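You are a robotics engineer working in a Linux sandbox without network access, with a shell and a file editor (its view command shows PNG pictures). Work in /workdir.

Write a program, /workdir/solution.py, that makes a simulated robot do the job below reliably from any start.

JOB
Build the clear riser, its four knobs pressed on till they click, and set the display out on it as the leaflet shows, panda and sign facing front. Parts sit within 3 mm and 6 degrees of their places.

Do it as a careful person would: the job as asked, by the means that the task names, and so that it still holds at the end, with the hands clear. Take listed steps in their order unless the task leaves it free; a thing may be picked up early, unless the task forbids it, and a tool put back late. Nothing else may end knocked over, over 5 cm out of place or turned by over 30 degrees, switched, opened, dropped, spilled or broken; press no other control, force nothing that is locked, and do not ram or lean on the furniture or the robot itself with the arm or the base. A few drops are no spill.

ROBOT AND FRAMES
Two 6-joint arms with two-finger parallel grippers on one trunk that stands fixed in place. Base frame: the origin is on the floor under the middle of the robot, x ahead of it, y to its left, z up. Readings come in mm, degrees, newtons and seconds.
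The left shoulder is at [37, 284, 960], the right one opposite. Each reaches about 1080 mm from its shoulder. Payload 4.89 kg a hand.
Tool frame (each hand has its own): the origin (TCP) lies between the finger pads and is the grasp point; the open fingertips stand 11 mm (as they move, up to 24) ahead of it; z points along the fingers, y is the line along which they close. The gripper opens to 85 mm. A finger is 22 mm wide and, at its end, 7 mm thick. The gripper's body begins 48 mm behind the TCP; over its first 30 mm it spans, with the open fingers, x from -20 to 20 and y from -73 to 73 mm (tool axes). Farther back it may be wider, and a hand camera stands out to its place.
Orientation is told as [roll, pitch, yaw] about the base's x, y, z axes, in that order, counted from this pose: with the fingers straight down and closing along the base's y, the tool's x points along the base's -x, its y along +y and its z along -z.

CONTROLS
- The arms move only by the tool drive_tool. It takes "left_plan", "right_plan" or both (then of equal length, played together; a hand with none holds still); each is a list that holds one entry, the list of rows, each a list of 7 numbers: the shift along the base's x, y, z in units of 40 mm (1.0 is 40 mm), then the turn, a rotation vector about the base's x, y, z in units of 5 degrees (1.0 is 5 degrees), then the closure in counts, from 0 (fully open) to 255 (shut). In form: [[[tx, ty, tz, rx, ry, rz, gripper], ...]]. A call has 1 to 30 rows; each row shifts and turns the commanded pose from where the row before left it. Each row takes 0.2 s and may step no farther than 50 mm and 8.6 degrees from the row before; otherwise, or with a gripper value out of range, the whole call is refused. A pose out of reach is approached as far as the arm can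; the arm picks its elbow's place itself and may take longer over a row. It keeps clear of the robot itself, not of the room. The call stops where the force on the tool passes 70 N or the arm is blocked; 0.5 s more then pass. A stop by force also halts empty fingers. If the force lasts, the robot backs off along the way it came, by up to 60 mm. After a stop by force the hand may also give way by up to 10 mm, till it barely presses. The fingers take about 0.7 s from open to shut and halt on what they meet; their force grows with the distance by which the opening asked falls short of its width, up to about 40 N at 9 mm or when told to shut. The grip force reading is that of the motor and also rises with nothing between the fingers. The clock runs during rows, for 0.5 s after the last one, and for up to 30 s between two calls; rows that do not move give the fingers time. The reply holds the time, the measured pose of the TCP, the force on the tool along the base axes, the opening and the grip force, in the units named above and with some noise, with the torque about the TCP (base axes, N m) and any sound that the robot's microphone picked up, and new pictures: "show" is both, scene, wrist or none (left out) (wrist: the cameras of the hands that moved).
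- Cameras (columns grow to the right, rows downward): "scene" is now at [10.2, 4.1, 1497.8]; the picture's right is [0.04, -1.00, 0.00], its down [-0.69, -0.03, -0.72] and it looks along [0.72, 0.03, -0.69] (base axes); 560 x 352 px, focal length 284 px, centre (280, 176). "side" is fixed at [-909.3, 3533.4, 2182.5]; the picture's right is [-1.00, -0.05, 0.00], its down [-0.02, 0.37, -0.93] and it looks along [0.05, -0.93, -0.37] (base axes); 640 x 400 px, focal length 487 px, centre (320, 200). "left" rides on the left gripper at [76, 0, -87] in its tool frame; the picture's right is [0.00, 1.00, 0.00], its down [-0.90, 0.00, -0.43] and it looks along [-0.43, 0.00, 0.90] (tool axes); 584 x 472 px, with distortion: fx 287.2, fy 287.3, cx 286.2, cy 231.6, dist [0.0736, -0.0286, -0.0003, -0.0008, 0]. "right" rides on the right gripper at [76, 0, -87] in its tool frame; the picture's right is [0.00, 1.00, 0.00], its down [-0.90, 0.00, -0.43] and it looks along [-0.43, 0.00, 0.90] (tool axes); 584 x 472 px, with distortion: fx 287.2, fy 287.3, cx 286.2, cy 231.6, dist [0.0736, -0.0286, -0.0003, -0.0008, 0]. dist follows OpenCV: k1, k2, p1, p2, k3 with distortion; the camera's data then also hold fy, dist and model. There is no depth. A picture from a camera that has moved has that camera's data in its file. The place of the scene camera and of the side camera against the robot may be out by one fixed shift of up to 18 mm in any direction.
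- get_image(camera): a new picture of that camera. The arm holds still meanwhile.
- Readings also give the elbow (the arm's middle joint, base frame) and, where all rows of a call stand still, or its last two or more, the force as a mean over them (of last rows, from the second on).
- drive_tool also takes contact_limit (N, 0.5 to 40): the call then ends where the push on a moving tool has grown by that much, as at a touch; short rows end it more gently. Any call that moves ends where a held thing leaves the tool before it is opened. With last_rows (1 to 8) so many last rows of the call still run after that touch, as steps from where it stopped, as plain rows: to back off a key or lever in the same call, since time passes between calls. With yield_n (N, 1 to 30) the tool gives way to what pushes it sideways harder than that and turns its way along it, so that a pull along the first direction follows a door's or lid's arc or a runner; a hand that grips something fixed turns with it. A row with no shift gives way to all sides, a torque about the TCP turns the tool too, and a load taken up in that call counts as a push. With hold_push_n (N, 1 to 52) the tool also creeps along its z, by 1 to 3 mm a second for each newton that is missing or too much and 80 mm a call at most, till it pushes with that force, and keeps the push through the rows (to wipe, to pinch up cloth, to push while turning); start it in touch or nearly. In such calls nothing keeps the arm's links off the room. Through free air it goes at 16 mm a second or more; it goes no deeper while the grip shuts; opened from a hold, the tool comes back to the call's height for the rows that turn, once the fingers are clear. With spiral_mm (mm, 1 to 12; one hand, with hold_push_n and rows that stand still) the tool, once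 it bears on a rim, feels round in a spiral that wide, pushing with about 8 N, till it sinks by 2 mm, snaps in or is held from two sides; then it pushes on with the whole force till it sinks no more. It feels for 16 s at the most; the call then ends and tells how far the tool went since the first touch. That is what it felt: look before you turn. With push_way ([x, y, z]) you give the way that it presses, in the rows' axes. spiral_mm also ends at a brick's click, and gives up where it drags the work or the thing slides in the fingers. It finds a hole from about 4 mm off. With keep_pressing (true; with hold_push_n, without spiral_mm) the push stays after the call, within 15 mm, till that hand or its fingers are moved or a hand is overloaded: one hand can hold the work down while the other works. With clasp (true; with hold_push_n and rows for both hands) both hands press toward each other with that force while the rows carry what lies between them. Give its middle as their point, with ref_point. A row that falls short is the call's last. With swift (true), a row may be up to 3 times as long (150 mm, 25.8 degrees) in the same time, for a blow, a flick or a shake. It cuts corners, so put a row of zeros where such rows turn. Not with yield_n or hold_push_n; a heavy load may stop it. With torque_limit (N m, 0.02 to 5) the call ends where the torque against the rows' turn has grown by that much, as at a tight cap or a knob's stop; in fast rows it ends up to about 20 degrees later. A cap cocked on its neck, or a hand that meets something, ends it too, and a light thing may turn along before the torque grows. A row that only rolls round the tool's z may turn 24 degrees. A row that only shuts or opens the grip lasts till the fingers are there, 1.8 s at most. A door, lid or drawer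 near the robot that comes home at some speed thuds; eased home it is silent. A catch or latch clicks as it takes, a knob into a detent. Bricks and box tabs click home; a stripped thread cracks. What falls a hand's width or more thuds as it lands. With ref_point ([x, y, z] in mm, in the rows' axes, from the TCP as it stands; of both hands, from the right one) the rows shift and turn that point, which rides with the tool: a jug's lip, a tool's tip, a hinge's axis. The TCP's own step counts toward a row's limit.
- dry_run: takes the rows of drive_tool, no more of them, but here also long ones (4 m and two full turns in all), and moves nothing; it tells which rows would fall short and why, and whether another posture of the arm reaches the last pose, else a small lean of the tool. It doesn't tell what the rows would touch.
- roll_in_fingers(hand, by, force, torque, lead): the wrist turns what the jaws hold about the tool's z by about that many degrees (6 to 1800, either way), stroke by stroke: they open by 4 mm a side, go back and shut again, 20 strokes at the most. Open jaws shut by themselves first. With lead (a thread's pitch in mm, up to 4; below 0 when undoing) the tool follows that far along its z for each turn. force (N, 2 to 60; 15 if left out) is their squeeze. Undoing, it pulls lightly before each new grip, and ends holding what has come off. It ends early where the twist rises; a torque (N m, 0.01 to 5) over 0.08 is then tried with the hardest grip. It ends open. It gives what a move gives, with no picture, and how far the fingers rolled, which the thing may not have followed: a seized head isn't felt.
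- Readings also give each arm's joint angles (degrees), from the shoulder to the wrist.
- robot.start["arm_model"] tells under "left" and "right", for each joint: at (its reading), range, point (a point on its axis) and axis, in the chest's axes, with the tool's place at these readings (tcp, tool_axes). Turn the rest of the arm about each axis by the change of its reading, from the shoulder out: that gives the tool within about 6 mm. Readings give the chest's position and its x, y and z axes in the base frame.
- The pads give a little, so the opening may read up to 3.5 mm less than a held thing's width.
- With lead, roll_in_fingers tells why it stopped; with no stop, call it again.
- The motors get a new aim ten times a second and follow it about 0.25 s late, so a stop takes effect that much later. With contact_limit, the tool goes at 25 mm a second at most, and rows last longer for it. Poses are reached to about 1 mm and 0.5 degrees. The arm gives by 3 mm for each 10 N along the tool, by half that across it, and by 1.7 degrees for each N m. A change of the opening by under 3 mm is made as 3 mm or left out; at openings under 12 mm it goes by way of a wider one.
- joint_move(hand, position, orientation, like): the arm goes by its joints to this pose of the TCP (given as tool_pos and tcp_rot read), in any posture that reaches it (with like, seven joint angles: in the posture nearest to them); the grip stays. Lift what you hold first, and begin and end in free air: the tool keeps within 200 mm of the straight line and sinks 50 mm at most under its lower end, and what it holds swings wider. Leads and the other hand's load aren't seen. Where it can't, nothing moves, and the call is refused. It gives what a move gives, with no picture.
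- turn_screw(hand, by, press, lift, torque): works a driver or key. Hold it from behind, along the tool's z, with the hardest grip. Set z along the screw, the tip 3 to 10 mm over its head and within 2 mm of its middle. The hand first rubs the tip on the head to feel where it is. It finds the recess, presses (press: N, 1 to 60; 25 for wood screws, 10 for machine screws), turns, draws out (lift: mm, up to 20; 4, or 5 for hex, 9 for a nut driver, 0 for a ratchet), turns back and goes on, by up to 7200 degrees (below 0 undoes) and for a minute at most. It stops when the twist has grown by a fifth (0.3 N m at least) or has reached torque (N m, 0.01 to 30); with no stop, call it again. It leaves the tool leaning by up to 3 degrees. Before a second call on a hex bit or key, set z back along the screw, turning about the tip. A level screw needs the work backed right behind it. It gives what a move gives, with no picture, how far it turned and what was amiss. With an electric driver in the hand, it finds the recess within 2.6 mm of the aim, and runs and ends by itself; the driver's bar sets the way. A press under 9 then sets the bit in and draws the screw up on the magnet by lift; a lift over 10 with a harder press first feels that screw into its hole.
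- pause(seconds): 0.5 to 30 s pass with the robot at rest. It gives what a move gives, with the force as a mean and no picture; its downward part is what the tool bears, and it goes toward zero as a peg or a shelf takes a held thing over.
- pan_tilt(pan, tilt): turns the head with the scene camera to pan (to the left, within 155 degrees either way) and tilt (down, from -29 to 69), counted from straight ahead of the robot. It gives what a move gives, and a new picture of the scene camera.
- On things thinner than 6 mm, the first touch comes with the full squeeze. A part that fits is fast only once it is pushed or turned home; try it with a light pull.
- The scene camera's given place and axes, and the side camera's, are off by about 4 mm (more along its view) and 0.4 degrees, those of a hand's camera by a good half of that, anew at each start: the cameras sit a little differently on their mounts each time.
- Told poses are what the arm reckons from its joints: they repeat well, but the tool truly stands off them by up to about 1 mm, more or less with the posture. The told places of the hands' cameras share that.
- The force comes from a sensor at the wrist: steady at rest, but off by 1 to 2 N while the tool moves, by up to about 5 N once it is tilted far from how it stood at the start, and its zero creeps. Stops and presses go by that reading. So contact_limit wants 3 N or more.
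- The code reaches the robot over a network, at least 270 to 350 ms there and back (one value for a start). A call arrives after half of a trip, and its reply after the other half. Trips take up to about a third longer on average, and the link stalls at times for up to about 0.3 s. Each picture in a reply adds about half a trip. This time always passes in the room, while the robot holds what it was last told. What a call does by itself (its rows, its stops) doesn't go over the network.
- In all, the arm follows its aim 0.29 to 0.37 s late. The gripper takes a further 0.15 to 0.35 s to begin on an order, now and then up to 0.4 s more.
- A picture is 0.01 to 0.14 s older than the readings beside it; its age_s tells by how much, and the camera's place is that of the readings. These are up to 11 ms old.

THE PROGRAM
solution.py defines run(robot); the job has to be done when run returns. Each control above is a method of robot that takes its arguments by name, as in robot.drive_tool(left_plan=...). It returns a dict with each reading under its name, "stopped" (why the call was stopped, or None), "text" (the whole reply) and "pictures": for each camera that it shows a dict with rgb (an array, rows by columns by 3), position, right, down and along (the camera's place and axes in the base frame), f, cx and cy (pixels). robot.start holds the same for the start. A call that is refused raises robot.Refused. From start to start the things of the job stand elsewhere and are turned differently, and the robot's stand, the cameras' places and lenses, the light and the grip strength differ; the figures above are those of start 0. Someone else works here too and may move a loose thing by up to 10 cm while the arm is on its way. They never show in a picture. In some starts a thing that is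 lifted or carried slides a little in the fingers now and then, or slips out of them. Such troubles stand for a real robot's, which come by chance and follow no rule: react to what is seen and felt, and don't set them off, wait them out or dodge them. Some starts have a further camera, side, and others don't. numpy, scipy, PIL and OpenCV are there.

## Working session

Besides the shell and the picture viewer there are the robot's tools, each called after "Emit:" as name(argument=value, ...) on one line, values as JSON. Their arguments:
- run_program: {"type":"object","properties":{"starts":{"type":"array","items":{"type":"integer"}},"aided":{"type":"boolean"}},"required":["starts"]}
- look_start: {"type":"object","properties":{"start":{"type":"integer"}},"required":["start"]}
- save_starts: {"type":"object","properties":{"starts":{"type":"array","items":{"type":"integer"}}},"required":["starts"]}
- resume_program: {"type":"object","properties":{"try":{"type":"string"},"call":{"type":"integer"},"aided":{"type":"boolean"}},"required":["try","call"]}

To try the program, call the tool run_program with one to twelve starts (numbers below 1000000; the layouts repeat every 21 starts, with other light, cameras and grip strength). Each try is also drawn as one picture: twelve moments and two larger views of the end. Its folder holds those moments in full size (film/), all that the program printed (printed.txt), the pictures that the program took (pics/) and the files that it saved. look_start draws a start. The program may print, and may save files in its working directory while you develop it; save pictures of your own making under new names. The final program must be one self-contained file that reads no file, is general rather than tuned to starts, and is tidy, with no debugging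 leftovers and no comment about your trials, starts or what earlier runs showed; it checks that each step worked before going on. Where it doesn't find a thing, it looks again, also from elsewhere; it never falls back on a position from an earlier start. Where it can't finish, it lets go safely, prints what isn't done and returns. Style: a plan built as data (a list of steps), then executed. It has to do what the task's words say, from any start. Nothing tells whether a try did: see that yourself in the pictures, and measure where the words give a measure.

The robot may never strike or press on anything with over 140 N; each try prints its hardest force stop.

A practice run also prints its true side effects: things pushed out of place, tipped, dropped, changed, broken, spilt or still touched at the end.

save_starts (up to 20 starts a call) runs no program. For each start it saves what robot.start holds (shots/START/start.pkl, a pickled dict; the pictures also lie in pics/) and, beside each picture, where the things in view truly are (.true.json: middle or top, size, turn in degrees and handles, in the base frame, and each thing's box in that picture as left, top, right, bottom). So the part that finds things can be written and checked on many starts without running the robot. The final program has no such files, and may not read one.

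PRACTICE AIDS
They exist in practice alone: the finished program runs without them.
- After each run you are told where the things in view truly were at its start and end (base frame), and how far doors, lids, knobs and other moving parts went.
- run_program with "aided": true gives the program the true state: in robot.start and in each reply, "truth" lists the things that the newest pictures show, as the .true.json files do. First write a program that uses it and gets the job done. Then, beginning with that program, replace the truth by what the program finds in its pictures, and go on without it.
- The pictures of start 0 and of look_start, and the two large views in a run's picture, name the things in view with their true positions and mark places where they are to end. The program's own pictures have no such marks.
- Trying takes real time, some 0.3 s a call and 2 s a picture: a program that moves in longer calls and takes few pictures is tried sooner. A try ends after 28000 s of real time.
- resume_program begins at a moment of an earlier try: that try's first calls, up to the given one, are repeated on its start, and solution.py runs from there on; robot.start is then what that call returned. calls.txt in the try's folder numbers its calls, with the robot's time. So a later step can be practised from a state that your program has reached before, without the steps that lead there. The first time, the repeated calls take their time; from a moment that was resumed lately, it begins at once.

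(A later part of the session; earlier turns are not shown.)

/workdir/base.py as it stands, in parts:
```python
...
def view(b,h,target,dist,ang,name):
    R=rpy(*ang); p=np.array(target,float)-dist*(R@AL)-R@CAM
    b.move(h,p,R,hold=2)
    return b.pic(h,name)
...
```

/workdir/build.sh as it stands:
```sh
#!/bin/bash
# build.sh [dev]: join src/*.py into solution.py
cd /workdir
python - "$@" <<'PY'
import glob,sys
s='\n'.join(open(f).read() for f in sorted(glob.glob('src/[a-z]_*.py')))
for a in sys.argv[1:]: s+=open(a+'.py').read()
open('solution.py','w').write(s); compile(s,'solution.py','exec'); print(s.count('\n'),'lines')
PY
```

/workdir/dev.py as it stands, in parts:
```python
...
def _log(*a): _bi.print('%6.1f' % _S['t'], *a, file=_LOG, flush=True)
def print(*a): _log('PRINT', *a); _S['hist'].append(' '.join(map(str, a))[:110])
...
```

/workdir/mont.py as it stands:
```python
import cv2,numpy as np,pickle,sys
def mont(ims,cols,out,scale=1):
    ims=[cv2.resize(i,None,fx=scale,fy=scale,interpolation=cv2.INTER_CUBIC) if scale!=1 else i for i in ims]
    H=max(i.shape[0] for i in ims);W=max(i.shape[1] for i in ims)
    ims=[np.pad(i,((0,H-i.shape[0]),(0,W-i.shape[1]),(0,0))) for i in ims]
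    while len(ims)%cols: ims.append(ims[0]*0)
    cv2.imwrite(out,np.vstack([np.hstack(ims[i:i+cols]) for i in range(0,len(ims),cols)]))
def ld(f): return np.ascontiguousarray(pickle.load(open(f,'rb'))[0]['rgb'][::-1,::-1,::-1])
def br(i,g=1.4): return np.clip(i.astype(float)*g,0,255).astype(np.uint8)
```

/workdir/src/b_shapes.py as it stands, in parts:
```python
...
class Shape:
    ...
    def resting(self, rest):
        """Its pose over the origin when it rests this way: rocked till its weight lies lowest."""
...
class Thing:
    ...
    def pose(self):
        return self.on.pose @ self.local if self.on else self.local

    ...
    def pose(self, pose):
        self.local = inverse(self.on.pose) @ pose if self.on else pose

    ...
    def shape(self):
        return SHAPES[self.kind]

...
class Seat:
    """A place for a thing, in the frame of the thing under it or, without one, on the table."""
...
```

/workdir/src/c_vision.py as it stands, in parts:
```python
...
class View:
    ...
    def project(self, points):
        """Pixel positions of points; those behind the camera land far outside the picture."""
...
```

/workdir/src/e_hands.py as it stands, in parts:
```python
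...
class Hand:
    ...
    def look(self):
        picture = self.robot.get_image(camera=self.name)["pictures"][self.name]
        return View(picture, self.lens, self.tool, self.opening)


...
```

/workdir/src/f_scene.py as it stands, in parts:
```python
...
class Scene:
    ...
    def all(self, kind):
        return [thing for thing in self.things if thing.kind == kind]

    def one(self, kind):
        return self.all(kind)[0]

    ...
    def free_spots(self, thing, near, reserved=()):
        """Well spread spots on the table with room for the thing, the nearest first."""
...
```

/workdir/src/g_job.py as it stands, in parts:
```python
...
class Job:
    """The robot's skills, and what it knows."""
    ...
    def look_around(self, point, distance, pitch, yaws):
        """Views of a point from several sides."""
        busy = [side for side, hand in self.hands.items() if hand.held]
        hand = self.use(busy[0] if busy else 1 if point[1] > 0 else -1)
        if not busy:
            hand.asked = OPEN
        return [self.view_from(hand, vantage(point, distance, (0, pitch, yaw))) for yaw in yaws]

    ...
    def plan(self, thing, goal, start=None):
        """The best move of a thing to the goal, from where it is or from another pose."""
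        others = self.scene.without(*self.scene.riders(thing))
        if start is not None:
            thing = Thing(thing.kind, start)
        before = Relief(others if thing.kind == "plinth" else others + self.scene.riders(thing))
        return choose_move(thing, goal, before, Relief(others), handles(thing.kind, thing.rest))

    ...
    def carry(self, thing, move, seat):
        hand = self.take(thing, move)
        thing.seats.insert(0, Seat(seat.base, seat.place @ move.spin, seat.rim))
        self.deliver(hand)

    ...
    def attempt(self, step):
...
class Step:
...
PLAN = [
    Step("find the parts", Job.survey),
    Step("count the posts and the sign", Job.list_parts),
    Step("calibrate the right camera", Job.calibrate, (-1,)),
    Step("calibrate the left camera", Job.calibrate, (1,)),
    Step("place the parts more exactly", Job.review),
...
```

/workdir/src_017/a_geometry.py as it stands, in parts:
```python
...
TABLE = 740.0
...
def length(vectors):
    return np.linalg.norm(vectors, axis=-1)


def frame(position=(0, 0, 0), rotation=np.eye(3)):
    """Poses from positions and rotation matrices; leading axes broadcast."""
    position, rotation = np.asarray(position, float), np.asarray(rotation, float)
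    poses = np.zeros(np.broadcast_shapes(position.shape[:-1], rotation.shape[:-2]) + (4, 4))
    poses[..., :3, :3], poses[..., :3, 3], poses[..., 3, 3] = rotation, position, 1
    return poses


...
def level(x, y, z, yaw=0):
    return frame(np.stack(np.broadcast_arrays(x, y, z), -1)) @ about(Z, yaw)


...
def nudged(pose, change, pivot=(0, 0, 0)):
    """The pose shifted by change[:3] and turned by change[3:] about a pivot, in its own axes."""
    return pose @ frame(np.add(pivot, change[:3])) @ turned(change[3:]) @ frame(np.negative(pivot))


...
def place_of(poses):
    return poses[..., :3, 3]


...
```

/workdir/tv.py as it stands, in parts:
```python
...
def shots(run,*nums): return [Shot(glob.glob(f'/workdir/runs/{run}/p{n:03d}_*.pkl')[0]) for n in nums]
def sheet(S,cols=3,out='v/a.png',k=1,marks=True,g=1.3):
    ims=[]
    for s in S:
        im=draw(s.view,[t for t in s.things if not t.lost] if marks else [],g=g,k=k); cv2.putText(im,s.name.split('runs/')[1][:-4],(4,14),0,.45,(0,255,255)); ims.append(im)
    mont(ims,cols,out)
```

View /workdir/v/a.png

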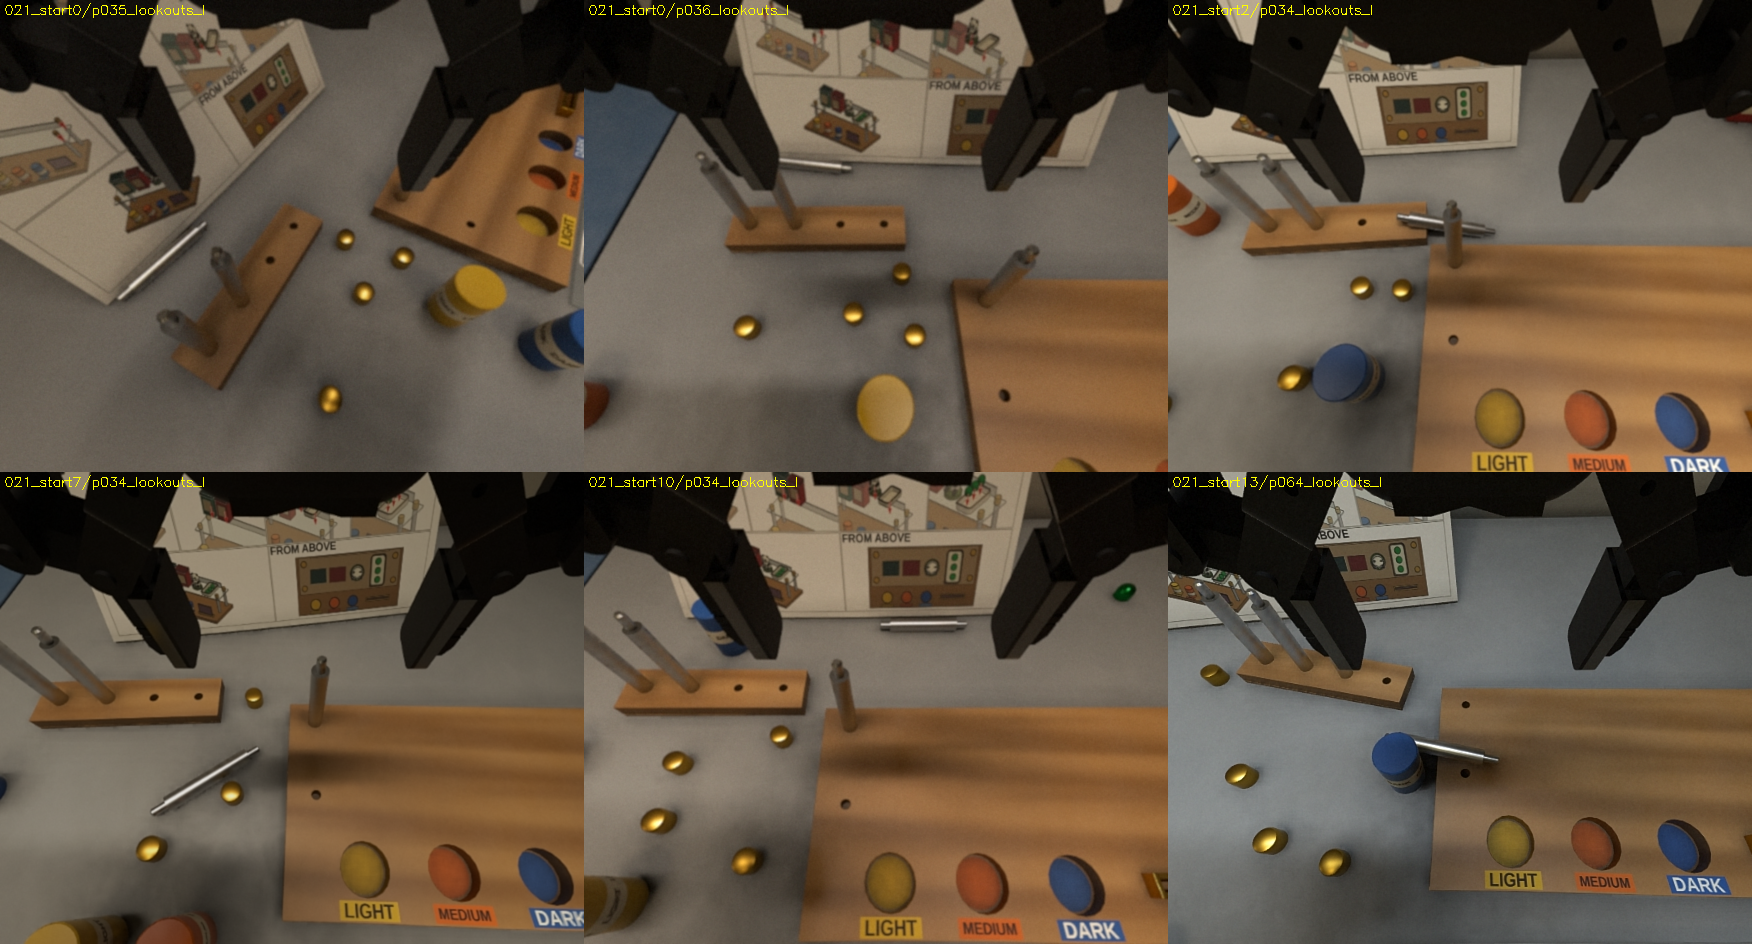

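```bash
cd /workdir; for d in runs/0{08,09,10,11,12,13,14,15,16,17,18,19,20}_start*; do [ -f $d/log.txt ] || continue; grep -q FUMBLE $d/log.txt && continue; a=$(grep -h "slipped out" $d/log.txt | sed -E 's/^ *([0-9]+).*: the (.*) slipped.*/\2@\1/' | tr '\n' ';'); n=$(grep -c "STEP" $d/log.txt); [ -n "$a" ] && echo "${d#runs/} steps $n: $a"; done
```

```text
008_start1 steps 6: post@193;
010_start4 steps 8: post@362;
011_start1 steps 14: knob@489;knob@547;
011_start4 steps 14: knob@608;
012_start0 steps 0:     raise Setback(f"the {thing.kind} slipped out of the fingers");<run_path>.Setback: the knob slipped out of the fingers;
013_start3 steps 27: yellow tin@383;
013_start5 steps 15: knob@566;
015_start1 steps 29: sign@344;
015_start3 steps 25: green tub@792;
017_start1 steps 19: yellow tin@386;knob@761;knob@1593;
017_start18 steps 16: blue tin@1724;
017_start21 steps 21: knob@727;
017_start4 steps 13: sign@402;
```

```bash
cd /workdir && cat > t16.py <<'E'
from tv import *
S=shots('021_start6',33,34,36)+shots('021_start9',41,42)+shots('021_start16',39)
sheet(S,3,marks=False,g=1.0)
E
python t16.py && echo ok
```

```text
ok
```

View /workdir/v/a.png

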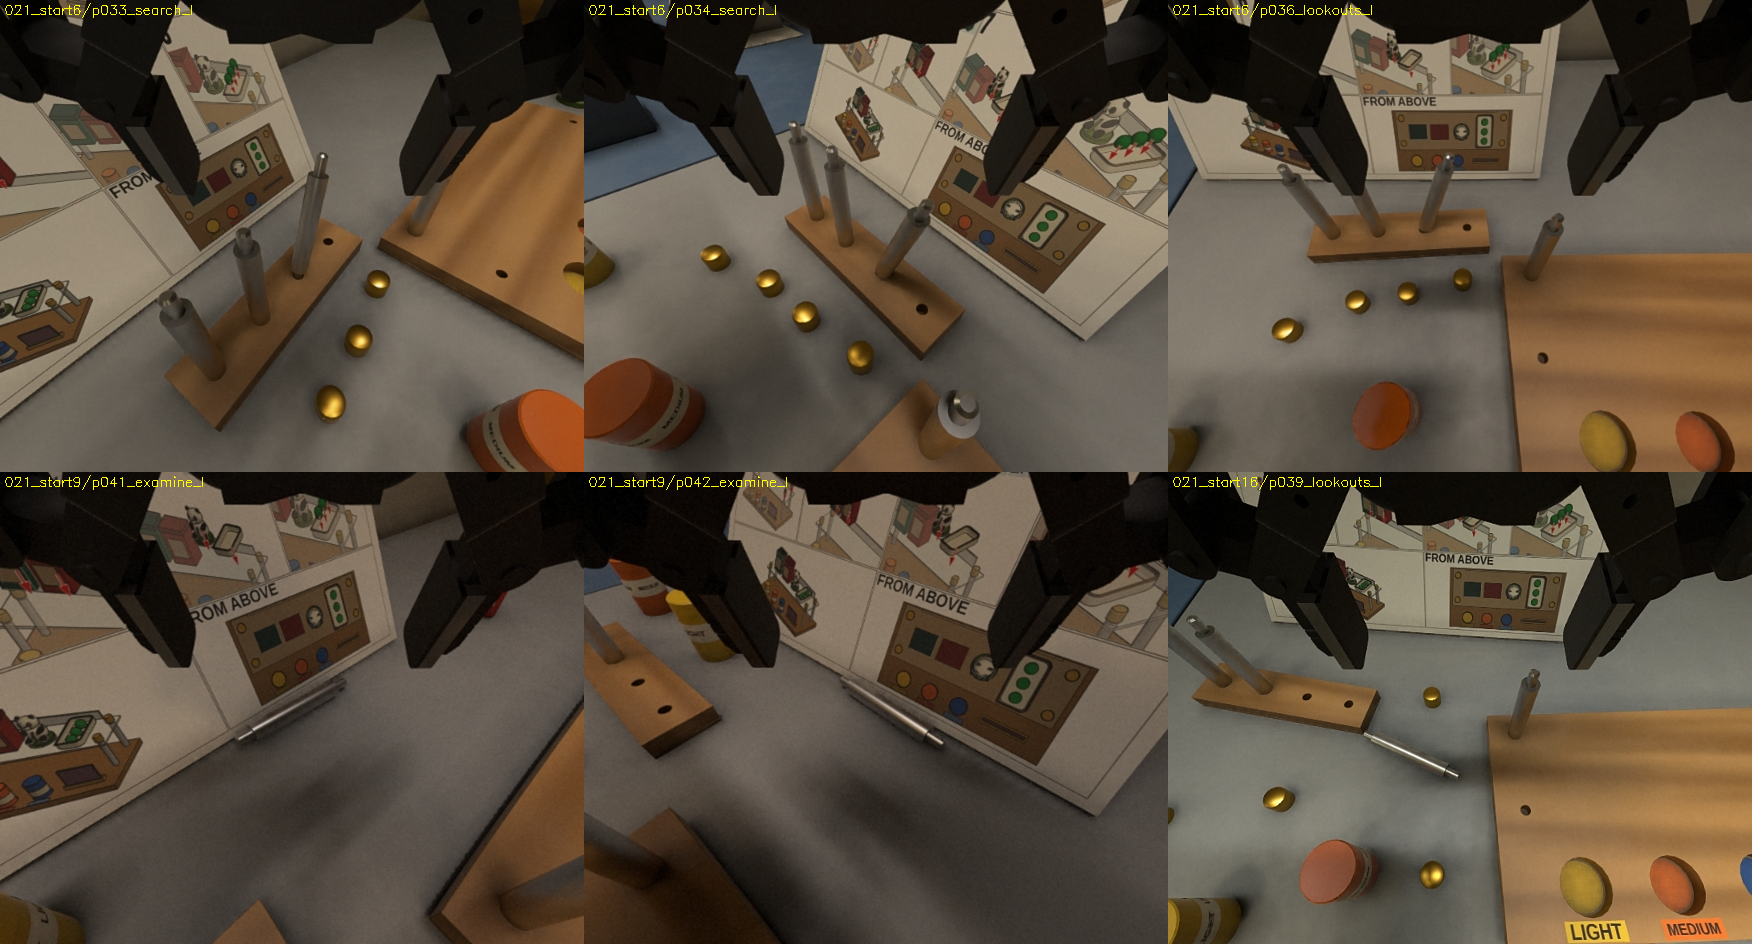

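```bash
cd /workdir && cat > t16.py <<'E'
from tv import *
def truepost(s):
    return [o for o in s.truth if 'post' in o['name'] and 'block' not in o['name'] and o.get('tilt',0)>10]
if __name__=='__main__':
    ims=[]
    for run,ns in (('021_start0',(38,39,40,41)),('021_start9',(40,41,42,43)),('021_start10',(33,35)),('021_start7',(33,35))):
        for s in shots(run,*ns):
            o=truepost(s)
            if not o: print(s.name,'none'); continue
            o=o[0]; c=s.view.project(np.array([o['centre']],float))[0]; k=2.6; W=400
            print(s.name[-26:],{k_:v for k_,v in o.items() if k_ in('centre','yaw','tilt')},'%.0f'%length(s.view.eye-o['centre']))
            ims.append(br(cv2.warpAffine(s.view.picture['rgb'][...,::-1],np.array([[-k,0,W/2+k*c[0]],[0,-k,150+k*c[1]]]),(W,300),flags=cv2.INTER_CUBIC),1.3))
    mont(ims,4,'v/a.png')
E
python t16.py; grep -h "confirm post" runs/01[5-9]_start*/log.txt runs/02*_start*/log.txt | awk '{printf "%s %d %.1f %.1f\n",$4,$6/25,$8,$10}' | awk '{print $1, ($3>0.5?"hi":($3>0.3?"mid":"low")), ($2>=4?"many":"few")}' | sort | uniq -c
```

```text
/workdir/runs/021_start0/p038_examine_l.pkl none
_start0/p039_examine_l.pkl {'centre': [1057.0, 406.0, 747.0], 'yaw': 172.0, 'tilt': 90} 223
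_start0/p040_examine_l.pkl {'centre': [1057.0, 406.0, 747.0], 'yaw': 172.0, 'tilt': 90} 354
_start0/p041_examine_l.pkl {'centre': [1057.0, 406.0, 747.0], 'yaw': 172.0, 'tilt': 90} 423
_start9/p040_examine_l.pkl {'centre': [1048.0, 275.0, 747.0], 'yaw': -2.0, 'tilt': 90} 298
_start9/p041_examine_l.pkl {'centre': [1048.0, 275.0, 747.0], 'yaw': -2.0, 'tilt': 90} 240
_start9/p042_examine_l.pkl {'centre': [1048.0, 275.0, 747.0], 'yaw': -2.0, 'tilt': 90} 239
_start9/p043_examine_l.pkl {'centre': [1048.0, 275.0, 747.0], 'yaw': -2.0, 'tilt': 90} 292
tart10/p033_lookouts_l.pkl {'centre': [1033.0, 35.0, 748.0], 'yaw': -180.0, 'tilt': 90} 392
tart10/p035_lookouts_l.pkl {'centre': [1033.0, 35.0, 748.0], 'yaw': -180.0, 'tilt': 90} 357
start7/p033_lookouts_l.pkl {'centre': [819.0, 284.0, 748.0], 'yaw': 35.0, 'tilt': 90} 283
start7/p035_lookouts_l.pkl {'centre': [819.0, 284.0, 748.0], 'yaw': 35.0, 'tilt': 90} 360
      4 False low few
     49 True hi few
     20 True hi many
```

View /workdir/v/a.png

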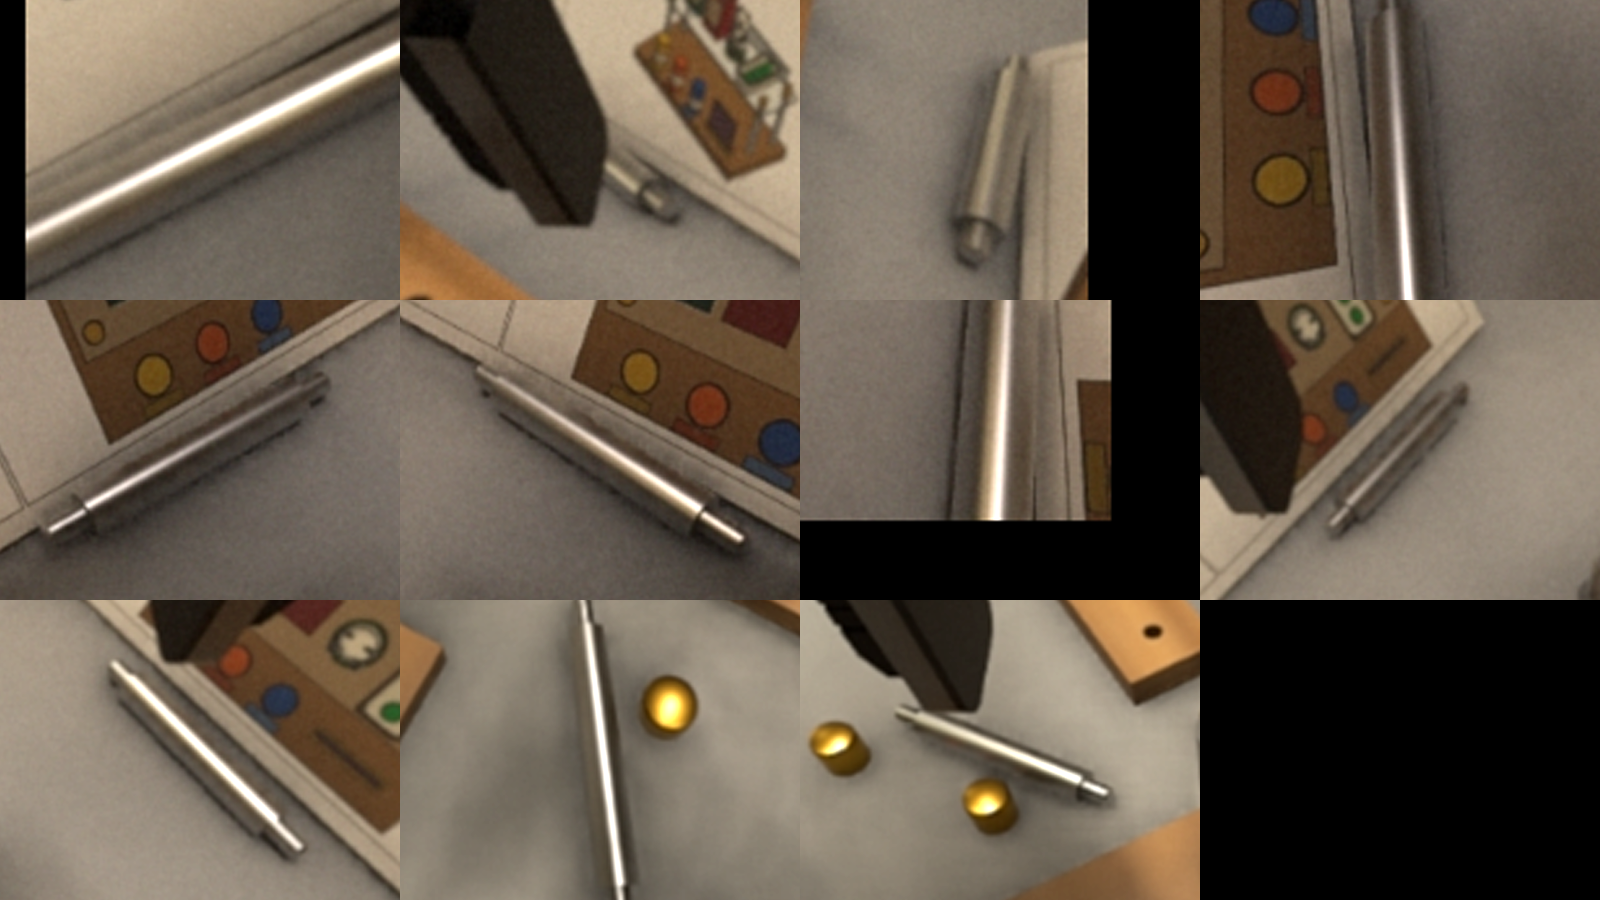

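```bash
cd /workdir && cat > x7.py <<'E'

# ---- test only: lay each post down, picture it, stand it up again from the true pose
_rng = np.random.default_rng(_os.getpid())
def _examine(job, thing):
    thing.lost = False; c = thing.centre
    job.look_around(c * (1, 1, 0) + TABLE * Z + np.r_[_rng.uniform(-70, 70, 2), 0], 330, -5, (-60, 0, 60))
    job.look_around(c, 170, 0, (-120, -40, 40, 120))
    o = min((o for o in _S['truth'] if o['name'].endswith('post') or 'post' in o['name'] and 'block' not in o['name']), key=lambda o: length(o['centre'] - c))
    az = np.degrees(np.arctan2(thing.pose[1, 2], thing.pose[0, 2]))
    _log('LAID', c, 'az %.0f' % az, o['centre'], o['yaw'], o.get('tilt'))
    d = (o['yaw'] + 90 - az + 90) % 180 - 90
    thing.pose = frame((np.array(o['centre']) - c) * (1, 1, 0)) @ nudged(frame(), [0, 0, 0, 0, 0, d], c) @ thing.pose
    return True
Job.examine = (lambda f: lambda job, t: _examine(job, t) if t.kind == 'post' else f(job, t))(Job.examine)
_see = Job.see
Job.glance = (lambda f: lambda job, hand, base: hand.look() if base.kind == 'post' else f(job, hand, base))(Job.glance)
def _lay(job, kind, base, place, rim):
    goal = job.scene.one(base).pose @ level(*place)
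    thing = min((t for t in job.scene.all('post') if t.on and t.on.kind == 'rack'), key=lambda t: length(t.centre - place_of(goal)))
    spots = list(islice(job.scene.free_spots(thing, np.array([820, 330, 0])), 4))
    for _ in range(40):
        seat = Seat(None, level(*spots[_rng.integers(len(spots))], _rng.uniform(0, 360)) @ thing.shape.resting('lying 0'))
        move = job.plan(thing, seat.pose)
        if move: return job.carry(thing, move, seat)
def _run(robot):
    job = Job(robot)
    for step in PLAN:
        if 'sign in its' in step.title: return
        if 'stand post' in step.title: job.attempt(Step('lay', _lay, step.details))
        job.attempt(step)
E
./build.sh dev x7
```

```text
2006 lines
```

Emit:
run_program(starts=[0,2,6,7,9,10], aided=true)

```text
start 0: the program ran to its end; ended at 505 s after 193 calls; force stops 0; side effects: none; picture: runs/022_start0/film.png
truly, at the start (base frame, mm): riser plinth middle [903.0, 40.0, 756.0], turned -91.0 degrees; riser post middle [956.0, 454.0, 801.0], turned -89.0 degrees; riser post middle [956.0, 406.0, 801.0], turned -89.0 degrees; riser post middle [957.0, 358.0, 801.0], turned -89.0 degrees; riser post middle [958.0, 310.0, 801.0], turned -89.0 degrees; clear riser deck middle [688.0, 64.0, 755.0], turned 97.0 degrees; small cocoa tub middle [789.0, -239.0, 784.0], turned -104.0 degrees; small cocoa tub middle [968.0, -341.0, 784.0], turned 11.0 degrees; panda ornament middle [854.0, -469.0, 780.0], turned 110.0 degrees; oblong sweet dish middle [653.0, -201.0, 750.0], turned 82.0 degrees; foil truffle middle [660.0, -376.0, 750.0], turned 139.0 degrees; foil truffle middle [856.0, -224.0, 750.0], turned 96.0 degrees; foil truffle middle [882.0, -393.0, 750.0], turned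 -79.0 degrees; roast sample tin middle [784.0, 308.0, 771.0], turned -175.0 degrees; roast sample tin middle [787.0, 554.0, 771.0], turned 82.0 degrees; roast sample tin middle [705.0, 303.0, 771.0], turned 136.0 degrees
truly, at the end (base frame, mm): riser plinth middle [797.0, 50.0, 756.0], turned -90.0 degrees; riser post middle [880.0, 390.0, 754.0], turned 0.0 degrees; riser post middle [870.0, -113.0, 803.0], turned -148.0 degrees; riser post middle [871.0, 213.0, 803.0], turned -105.0 degrees; riser post middle [794.0, 214.0, 803.0], turned -140.0 degrees; clear riser deck middle [632.0, 65.0, 755.0], turned 90.0 degrees; small cocoa tub middle [789.0, -239.0, 784.0], turned -104.0 degrees; small cocoa tub middle [968.0, -341.0, 784.0], turned 11.0 degrees; panda ornament middle [854.0, -469.0, 780.0], turned 110.0 degrees; oblong sweet dish middle [653.0, -201.0, 750.0], turned 82.0 degrees; foil truffle middle [660.0, -376.0, 750.0], turned 139.0 degrees; foil truffle middle [856.0, -224.0, 750.0], turned 96.0 degrees; foil truffle middle [882.0, -393.0, 750.0], turned -79.0 degrees; roast sample tin middle [786.0, 299.0, 771.0], turned -176.0 degrees; roast sample tin middle [787.0, 554.0, 771.0], turned 82.0 degrees; roast sample tin middle [705.0, 303.0, 771.0], turned 136.0 degrees
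Traceback (most recent call last):
  File "solution.py", line 1951, in run
    try: _run(_Spy(robot))
         ~~~~^^^^^^^^^^^^^
  File "solution.py", line 2005, in _run
    if 'stand post' in step.title: job.attempt(Step('lay', _lay, step.details))
                                   ~~~~~~~~~~~^^^^^^^^^^^^^^^^^^^^^^^^^^^^^^^^^
  File "solution.py", line 1912, in g
    r = f(*a, **k)
  File "solution.py", line 1803, in attempt
    if step.action(self, *step.details) in (None, True):
       ~~~~~~~~~~~^^^^^^^^^^^^^^^^^^^^^
  File "solution.py", line 1995, in _lay
    thing = min((t for t in job.scene.all('post') if t.on and t.on.kind == 'rack'), key=lambda t: length(t.centre - place_of(goal)))
ValueError: min() iterable argument is empty

0 setbacks; ['lay: the post slipped out of the fingers; trying again']

start 2: the program ran to its end; ended at 480 s after 183 calls; force stops 0; side effects: none; picture: runs/022_start2/film.png
truly, at the start (base frame, mm): riser plinth middle [886.0, -51.0, 756.0], turned -95.0 degrees; riser post middle [924.0, 331.0, 801.0], turned -86.0 degrees; riser post middle [927.0, 283.0, 801.0], turned -86.0 degrees; riser post middle [930.0, 235.0, 801.0], turned -86.0 degrees; riser post middle [933.0, 187.0, 801.0], turned -86.0 degrees; clear riser deck middle [684.0, -63.0, 755.0], turned -95.0 degrees; small cocoa tub middle [868.0, -457.0, 784.0], turned 138.0 degrees; small cocoa tub middle [1133.0, -289.0, 784.0], turned 85.0 degrees; panda ornament middle [822.0, -323.0, 780.0], turned 153.0 degrees; oblong sweet dish middle [1026.0, -314.0, 750.0], turned 87.0 degrees; foil truffle middle [866.0, -547.0, 750.0], turned -105.0 degrees; foil truffle middle [662.0, -339.0, 750.0], turned 154.0 degrees; foil truffle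 middle [755.0, -348.0, 750.0], turned -39.0 degrees; roast sample tin middle [681.0, 217.0, 771.0], turned -125.0 degrees; roast sample tin middle [940.0, 420.0, 771.0], turned 119.0 degrees; roast sample tin middle [774.0, 209.0, 771.0], turned 160.0 degrees
truly, at the end (base frame, mm): riser plinth middle [805.0, -31.0, 756.0], turned -91.0 degrees; riser post middle [679.0, 401.0, 748.0], turned 94.0 degrees; riser post middle [876.0, -195.0, 803.0], turned -69.0 degrees; riser post middle [880.0, 131.0, 803.0], turned -91.0 degrees; riser post middle [805.0, 132.0, 803.0], turned -73.0 degrees; clear riser deck middle [621.0, -63.0, 755.0], turned -91.0 degrees; small cocoa tub middle [868.0, -457.0, 784.0], turned 138.0 degrees; small cocoa tub middle [1133.0, -289.0, 784.0], turned 85.0 degrees; panda ornament middle [822.0, -323.0, 780.0], turned 153.0 degrees; oblong sweet dish middle [1026.0, -314.0, 750.0], turned 87.0 degrees; foil truffle middle [866.0, -547.0, 750.0], turned -105.0 degrees; foil truffle middle [662.0, -339.0, 750.0], turned 154.0 degrees; foil truffle middle [755.0, -348.0, 750.0], turned -39.0 degrees; roast sample tin middle [681.0, 217.0, 771.0], turned -125.0 degrees; roast sample tin middle [940.0, 420.0, 771.0], turned 119.0 degrees; roast sample tin middle [774.0, 209.0, 771.0], turned 160.0 degrees
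Traceback (most recent call last):
  File "solution.py", line 1951, in run
    try: _run(_Spy(robot))
         ~~~~^^^^^^^^^^^^^
  File "solution.py", line 2005, in _run
    if 'stand post' in step.title: job.attempt(Step('lay', _lay, step.details))
                                   ~~~~~~~~~~~^^^^^^^^^^^^^^^^^^^^^^^^^^^^^^^^^
  File "solution.py", line 1912, in g
    r = f(*a, **k)
  File "solution.py", line 1803, in attempt
    if step.action(self, *step.details) in (None, True):
       ~~~~~~~~~~~^^^^^^^^^^^^^^^^^^^^^
  File "solution.py", line 1995, in _lay
    thing = min((t for t in job.scene.all('post') if t.on and t.on.kind == 'rack'), key=lambda t: length(t.centre - place_of(goal)))
ValueError: min() iterable argument is empty

-1 setbacks; []

start 6: the program ran to its end; ended at 511 s after 194 calls; force stops 0; side effects: none; picture: runs/022_start6/film.png
truly, at the start (base frame, mm): riser plinth middle [885.0, -33.0, 756.0], turned -87.0 degrees; riser post middle [930.0, 358.0, 801.0], turned -88.0 degrees; riser post middle [931.0, 310.0, 801.0], turned -88.0 degrees; riser post middle [933.0, 262.0, 801.0], turned -88.0 degrees; riser post middle [934.0, 214.0, 801.0], turned -88.0 degrees; clear riser deck middle [672.0, -51.0, 755.0], turned -89.0 degrees; small cocoa tub middle [841.0, -503.0, 784.0], turned 95.0 degrees; small cocoa tub middle [850.0, -407.0, 784.0], turned -45.0 degrees; panda ornament middle [813.0, -302.0, 780.0], turned -164.0 degrees; oblong sweet dish middle [958.0, -344.0, 750.0], turned -30.0 degrees; foil truffle middle [699.0, -500.0, 750.0], turned 53.0 degrees; foil truffle middle [731.0, -312.0, 750.0], turned -170.0 degrees; foil truffle middle [777.0, -383.0, 750.0], turned 49.0 degrees;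 roast sample tin middle [737.0, 443.0, 771.0], turned -21.0 degrees; roast sample tin middle [761.0, 272.0, 771.0], turned 4.0 degrees; roast sample tin middle [680.0, 369.0, 771.0], turned 160.0 degrees
truly, at the end (base frame, mm): riser plinth middle [807.0, -11.0, 756.0], turned -89.0 degrees; riser post middle [803.0, 151.0, 803.0], turned -108.0 degrees; riser post middle [883.0, -174.0, 803.0], turned -41.0 degrees; riser post middle [879.0, 153.0, 803.0], turned -89.0 degrees; clear riser deck middle [622.0, -52.0, 755.0], turned -90.0 degrees; small cocoa tub middle [841.0, -503.0, 784.0], turned 95.0 degrees; small cocoa tub middle [850.0, -407.0, 784.0], turned -45.0 degrees; panda ornament middle [813.0, -302.0, 780.0], turned -164.0 degrees; oblong sweet dish middle [958.0, -344.0, 750.0], turned -30.0 degrees; foil truffle middle [699.0, -500.0, 750.0], turned 53.0 degrees; foil truffle middle [731.0, -312.0, 750.0], turned -170.0 degrees; foil truffle middle [777.0, -383.0, 750.0], turned 49.0 degrees; roast sample tin middle [737.0, 443.0, 771.0], turned -21.0 degrees; roast sample tin middle [761.0, 272.0, 771.0], turned 4.0 degrees; roast sample tin middle [680.0, 369.0, 771.0], turned 160.0 degrees; cocoa sign middle [702.0, -420.0, 776.0], turned -87.0 degrees
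Traceback (most recent call last):
  File "solution.py", line 1951, in run
    try: _run(_Spy(robot))
         ~~~~^^^^^^^^^^^^^
  File "solution.py", line 2005, in _run
    if 'stand post' in step.title: job.attempt(Step('lay', _lay, step.details))
                                   ~~~~~~~~~~~^^^^^^^^^^^^^^^^^^^^^^^^^^^^^^^^^
  File "solution.py", line 1912, in g
    r = f(*a, **k)
  File "solution.py", line 1803, in attempt
    if step.action(self, *step.details) in (None, True):
       ~~~~~~~~~~~^^^^^^^^^^^^^^^^^^^^^
  File "solution.py", line 1995, in _lay
    thing = min((t for t in job.scene.all('post') if t.on and t.on.kind == 'rack'), key=lambda t: length(t.centre - place_of(goal)))
ValueError: min() iterable argument is empty

-1 setbacks; []

start 7: the program ran to its end; ended at 441 s after 169 calls; force stops 0; side effects: none; picture: runs/022_start7/film.png
truly, at the start (base frame, mm): riser plinth middle [865.0, -21.0, 756.0], turned -91.0 degrees; riser post middle [902.0, 451.0, 801.0], turned -87.0 degrees; riser post middle [904.0, 403.0, 801.0], turned -87.0 degrees; riser post middle [907.0, 355.0, 801.0], turned -87.0 degrees; riser post middle [909.0, 307.0, 801.0], turned -87.0 degrees; clear riser deck middle [678.0, 46.0, 755.0], turned -94.0 degrees; small cocoa tub middle [788.0, -397.0, 784.0], turned -48.0 degrees; small cocoa tub middle [656.0, -419.0, 784.0], turned -171.0 degrees; panda ornament middle [871.0, -351.0, 780.0], turned 104.0 degrees; oblong sweet dish middle [1058.0, -297.0, 750.0], turned 175.0 degrees; foil truffle middle [943.0, -277.0, 750.0], turned -143.0 degrees; foil truffle middle [1013.0, -386.0, 750.0], turned -180.0 degrees; foil truffle middle [912.0, -417.0, 750.0], turned -93.0 degrees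; roast sample tin middle [694.0, 343.0, 771.0], turned 82.0 degrees; roast sample tin middle [696.0, 276.0, 771.0], turned -31.0 degrees; roast sample tin middle [807.0, 493.0, 771.0], turned -12.0 degrees
truly, at the end (base frame, mm): riser plinth middle [802.0, 17.0, 756.0], turned -90.0 degrees; riser post middle [902.0, 451.0, 801.0], turned -87.0 degrees; riser post middle [904.0, 403.0, 801.0], turned -87.0 degrees; riser post middle [887.0, -137.0, 767.0], turned 15.0 degrees; riser post middle [876.0, 180.0, 803.0], turned -154.0 degrees; clear riser deck middle [618.0, 47.0, 755.0], turned -90.0 degrees; small cocoa tub middle [788.0, -397.0, 784.0], turned -48.0 degrees; small cocoa tub middle [656.0, -419.0, 784.0], turned -171.0 degrees; panda ornament middle [871.0, -351.0, 780.0], turned 104.0 degrees; oblong sweet dish middle [1058.0, -297.0, 750.0], turned 175.0 degrees; foil truffle middle [943.0, -277.0, 750.0], turned -143.0 degrees; foil truffle middle [1013.0, -386.0, 750.0], turned -180.0 degrees; foil truffle middle [912.0, -417.0, 750.0], turned -93.0 degrees; roast sample tin middle [694.0, 343.0, 771.0], turned 82.0 degrees; roast sample tin middle [696.0, 276.0, 771.0], turned -31.0 degrees; roast sample tin middle [807.0, 493.0, 771.0], turned -12.0 degrees
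Traceback (most recent call last):
  File "solution.py", line 1951, in run
    try: _run(_Spy(robot))
         ~~~~^^^^^^^^^^^^^
  File "solution.py", line 2006, in _run
    job.attempt(step)
    ~~~~~~~~~~~^^^^^^
  File "solution.py", line 1912, in g
    r = f(*a, **k)
  File "solution.py", line 1803, in attempt
    if step.action(self, *step.details) in (None, True):
       ~~~~~~~~~~~^^^^^^^^^^^^^^^^^^^^^
  File "solution.py", line 1749, in put
    self.transfer(thing, seat)
    ~~~~~~~~~~~~~^^^^^^^^^^^^^
  File "solution.py", line 1667, in transfer
    move, seat = self.relay(thing, None if fallen else seat.pose)
                 ~~~~~~~~~~^^^^^^^^^^^^^^^^^^^^^^^^^^^^^^^^^^^^^^
  File "solution.py", line 1685, in relay
    raise Failure(f"there is no way to take the {thing.kind}")
<run_path>.Failure: there is no way to take the post

0 setbacks; ['stand post 2 in the plinth: the post slipped out of the fingers; trying again']

start 9: the program ran to its end; ended at 524 s after 197 calls; force stops 0; side effects: none; picture: runs/022_start9/film.png
truly, at the start (base frame, mm): riser plinth middle [868.0, 160.0, 756.0], turned -88.0 degrees; riser post middle [930.0, 543.0, 801.0], turned -90.0 degrees; riser post middle [930.0, 495.0, 801.0], turned -90.0 degrees; riser post middle [930.0, 447.0, 801.0], turned -90.0 degrees; riser post middle [930.0, 399.0, 801.0], turned -90.0 degrees; clear riser deck middle [679.0, 146.0, 755.0], turned -93.0 degrees; small cocoa tub middle [777.0, -241.0, 784.0], turned -162.0 degrees; small cocoa tub middle [1050.0, -4.0, 784.0], turned -148.0 degrees; panda ornament middle [710.0, -342.0, 780.0], turned 80.0 degrees; oblong sweet dish middle [833.0, -131.0, 750.0], turned -102.0 degrees; foil truffle middle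 [929.0, -337.0, 750.0], turned -25.0 degrees; foil truffle middle [714.0, -112.0, 750.0], turned -139.0 degrees; foil truffle middle [882.0, -364.0, 750.0], turned -139.0 degrees; roast sample tin middle [1003.0, 465.0, 771.0], turned -16.0 degrees; roast sample tin middle [1004.0, 602.0, 771.0], turned -48.0 degrees; roast sample tin middle [688.0, 537.0, 771.0], turned -92.0 degrees
truly, at the end (base frame, mm): riser plinth middle [806.0, 121.0, 756.0], turned -89.0 degrees; riser post middle [800.0, 284.0, 803.0], turned -129.0 degrees; riser post middle [881.0, -41.0, 803.0], turned 148.0 degrees; riser post middle [877.0, 285.0, 803.0], turned -104.0 degrees; riser post middle [788.0, 474.0, 748.0], turned 157.0 degrees; clear riser deck middle [622.0, 146.0, 755.0], turned -90.0 degrees; small cocoa tub middle [777.0, -241.0, 784.0], turned -162.0 degrees; small cocoa tub middle [1050.0, -4.0, 784.0], turned -148.0 degrees; panda ornament middle [710.0, -342.0, 780.0], turned 80.0 degrees; oblong sweet dish middle [833.0, -131.0, 750.0], turned -102.0 degrees; foil truffle middle [929.0, -337.0, 750.0], turned -25.0 degrees; foil truffle middle [714.0, -112.0, 750.0], turned -139.0 degrees; foil truffle middle [882.0, -364.0, 750.0], turned -139.0 degrees; roast sample tin middle [1003.0, 465.0, 771.0], turned -16.0 degrees; roast sample tin middle [1004.0, 602.0, 771.0], turned -48.0 degrees; roast sample tin middle [688.0, 537.0, 771.0], turned -92.0 degrees
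Traceback (most recent call last):
  File "solution.py", line 1951, in run
    try: _run(_Spy(robot))
         ~~~~^^^^^^^^^^^^^
  File "solution.py", line 2005, in _run
    if 'stand post' in step.title: job.attempt(Step('lay', _lay, step.details))
                                   ~~~~~~~~~~~^^^^^^^^^^^^^^^^^^^^^^^^^^^^^^^^^
  File "solution.py", line 1912, in g
    r = f(*a, **k)
  File "solution.py", line 1803, in attempt
    if step.action(self, *step.details) in (None, True):
       ~~~~~~~~~~~^^^^^^^^^^^^^^^^^^^^^
  File "solution.py", line 1995, in _lay
    thing = min((t for t in job.scene.all('post') if t.on and t.on.kind == 'rack'), key=lambda t: length(t.centre - place_of(goal)))
ValueError: min() iterable argument is empty

-1 setbacks; []

start 10: the program ran to its end; ended at 384 s after 149 calls; force stops 0; side effects: none; picture: runs/022_start10/film.png
truly, at the start (base frame, mm): riser plinth middle [879.0, -82.0, 756.0], turned -88.0 degrees; riser post middle [926.0, 342.0, 801.0], turned -90.0 degrees; riser post middle [926.0, 294.0, 801.0], turned -90.0 degrees; riser post middle [926.0, 246.0, 801.0], turned -90.0 degrees; riser post middle [926.0, 198.0, 801.0], turned -90.0 degrees; clear riser deck middle [679.0, -59.0, 755.0], turned -94.0 degrees; small cocoa tub middle [659.0, -306.0, 784.0], turned 81.0 degrees; small cocoa tub middle [929.0, -352.0, 784.0], turned 166.0 degrees; panda ornament middle [995.0, -522.0, 780.0], turned 15.0 degrees; oblong sweet dish middle [770.0, -337.0, 750.0], turned -99.0 degrees; foil truffle middle [924.0, -545.0, 750.0], turned -28.0 degrees; foil truffle middle [1087.0, -240.0, 750.0], turned -71.0 degrees; foil truffle middle [686.0, -568.0, 750.0], turned -59.0 degrees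; roast sample tin middle [733.0, 294.0, 771.0], turned -134.0 degrees; roast sample tin middle [848.0, 405.0, 771.0], turned -91.0 degrees; roast sample tin middle [1002.0, 276.0, 771.0], turned -15.0 degrees
truly, at the end (base frame, mm): riser plinth middle [804.0, -40.0, 756.0], turned -90.0 degrees; riser post middle [878.0, -202.0, 803.0], turned -120.0 degrees; riser post middle [918.0, 436.0, 748.0], turned -160.0 degrees; riser post middle [877.0, 124.0, 803.0], turned -90.0 degrees; riser post middle [781.0, 435.0, 748.0], turned -24.0 degrees; clear riser deck middle [622.0, -58.0, 755.0], turned -90.0 degrees; small cocoa tub middle [659.0, -306.0, 784.0], turned 81.0 degrees; small cocoa tub middle [929.0, -352.0, 784.0], turned 166.0 degrees; panda ornament middle [995.0, -522.0, 780.0], turned 15.0 degrees; oblong sweet dish middle [770.0, -337.0, 750.0], turned -99.0 degrees; foil truffle middle [924.0, -545.0, 750.0], turned -28.0 degrees; foil truffle middle [1087.0, -240.0, 750.0], turned -71.0 degrees; foil truffle middle [686.0, -568.0, 750.0], turned -59.0 degrees; roast sample tin middle [733.0, 294.0, 771.0], turned -134.0 degrees; roast sample tin middle [848.0, 405.0, 771.0], turned -91.0 degrees; roast sample tin middle [1002.0, 276.0, 771.0], turned -15.0 degrees
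Traceback (most recent call last):
  File "solution.py", line 1951, in run
    try: _run(_Spy(robot))
         ~~~~^^^^^^^^^^^^^
  File "solution.py", line 2005, in _run
    if 'stand post' in step.title: job.attempt(Step('lay', _lay, step.details))
                                   ~~~~~~~~~~~^^^^^^^^^^^^^^^^^^^^^^^^^^^^^^^^^
  File "solution.py", line 1912, in g
    r = f(*a, **k)
  File "solution.py", line 1803, in attempt
    if step.action(self, *step.details) in (None, True):
       ~~~~~~~~~~~^^^^^^^^^^^^^^^^^^^^^
  File "solution.py", line 1995, in _lay
    thing = min((t for t in job.scene.all('post') if t.on and t.on.kind == 'rack'), key=lambda t: length(t.centre - place_of(goal)))
ValueError: min() iterable argument is empty

-1 setbacks; []
```

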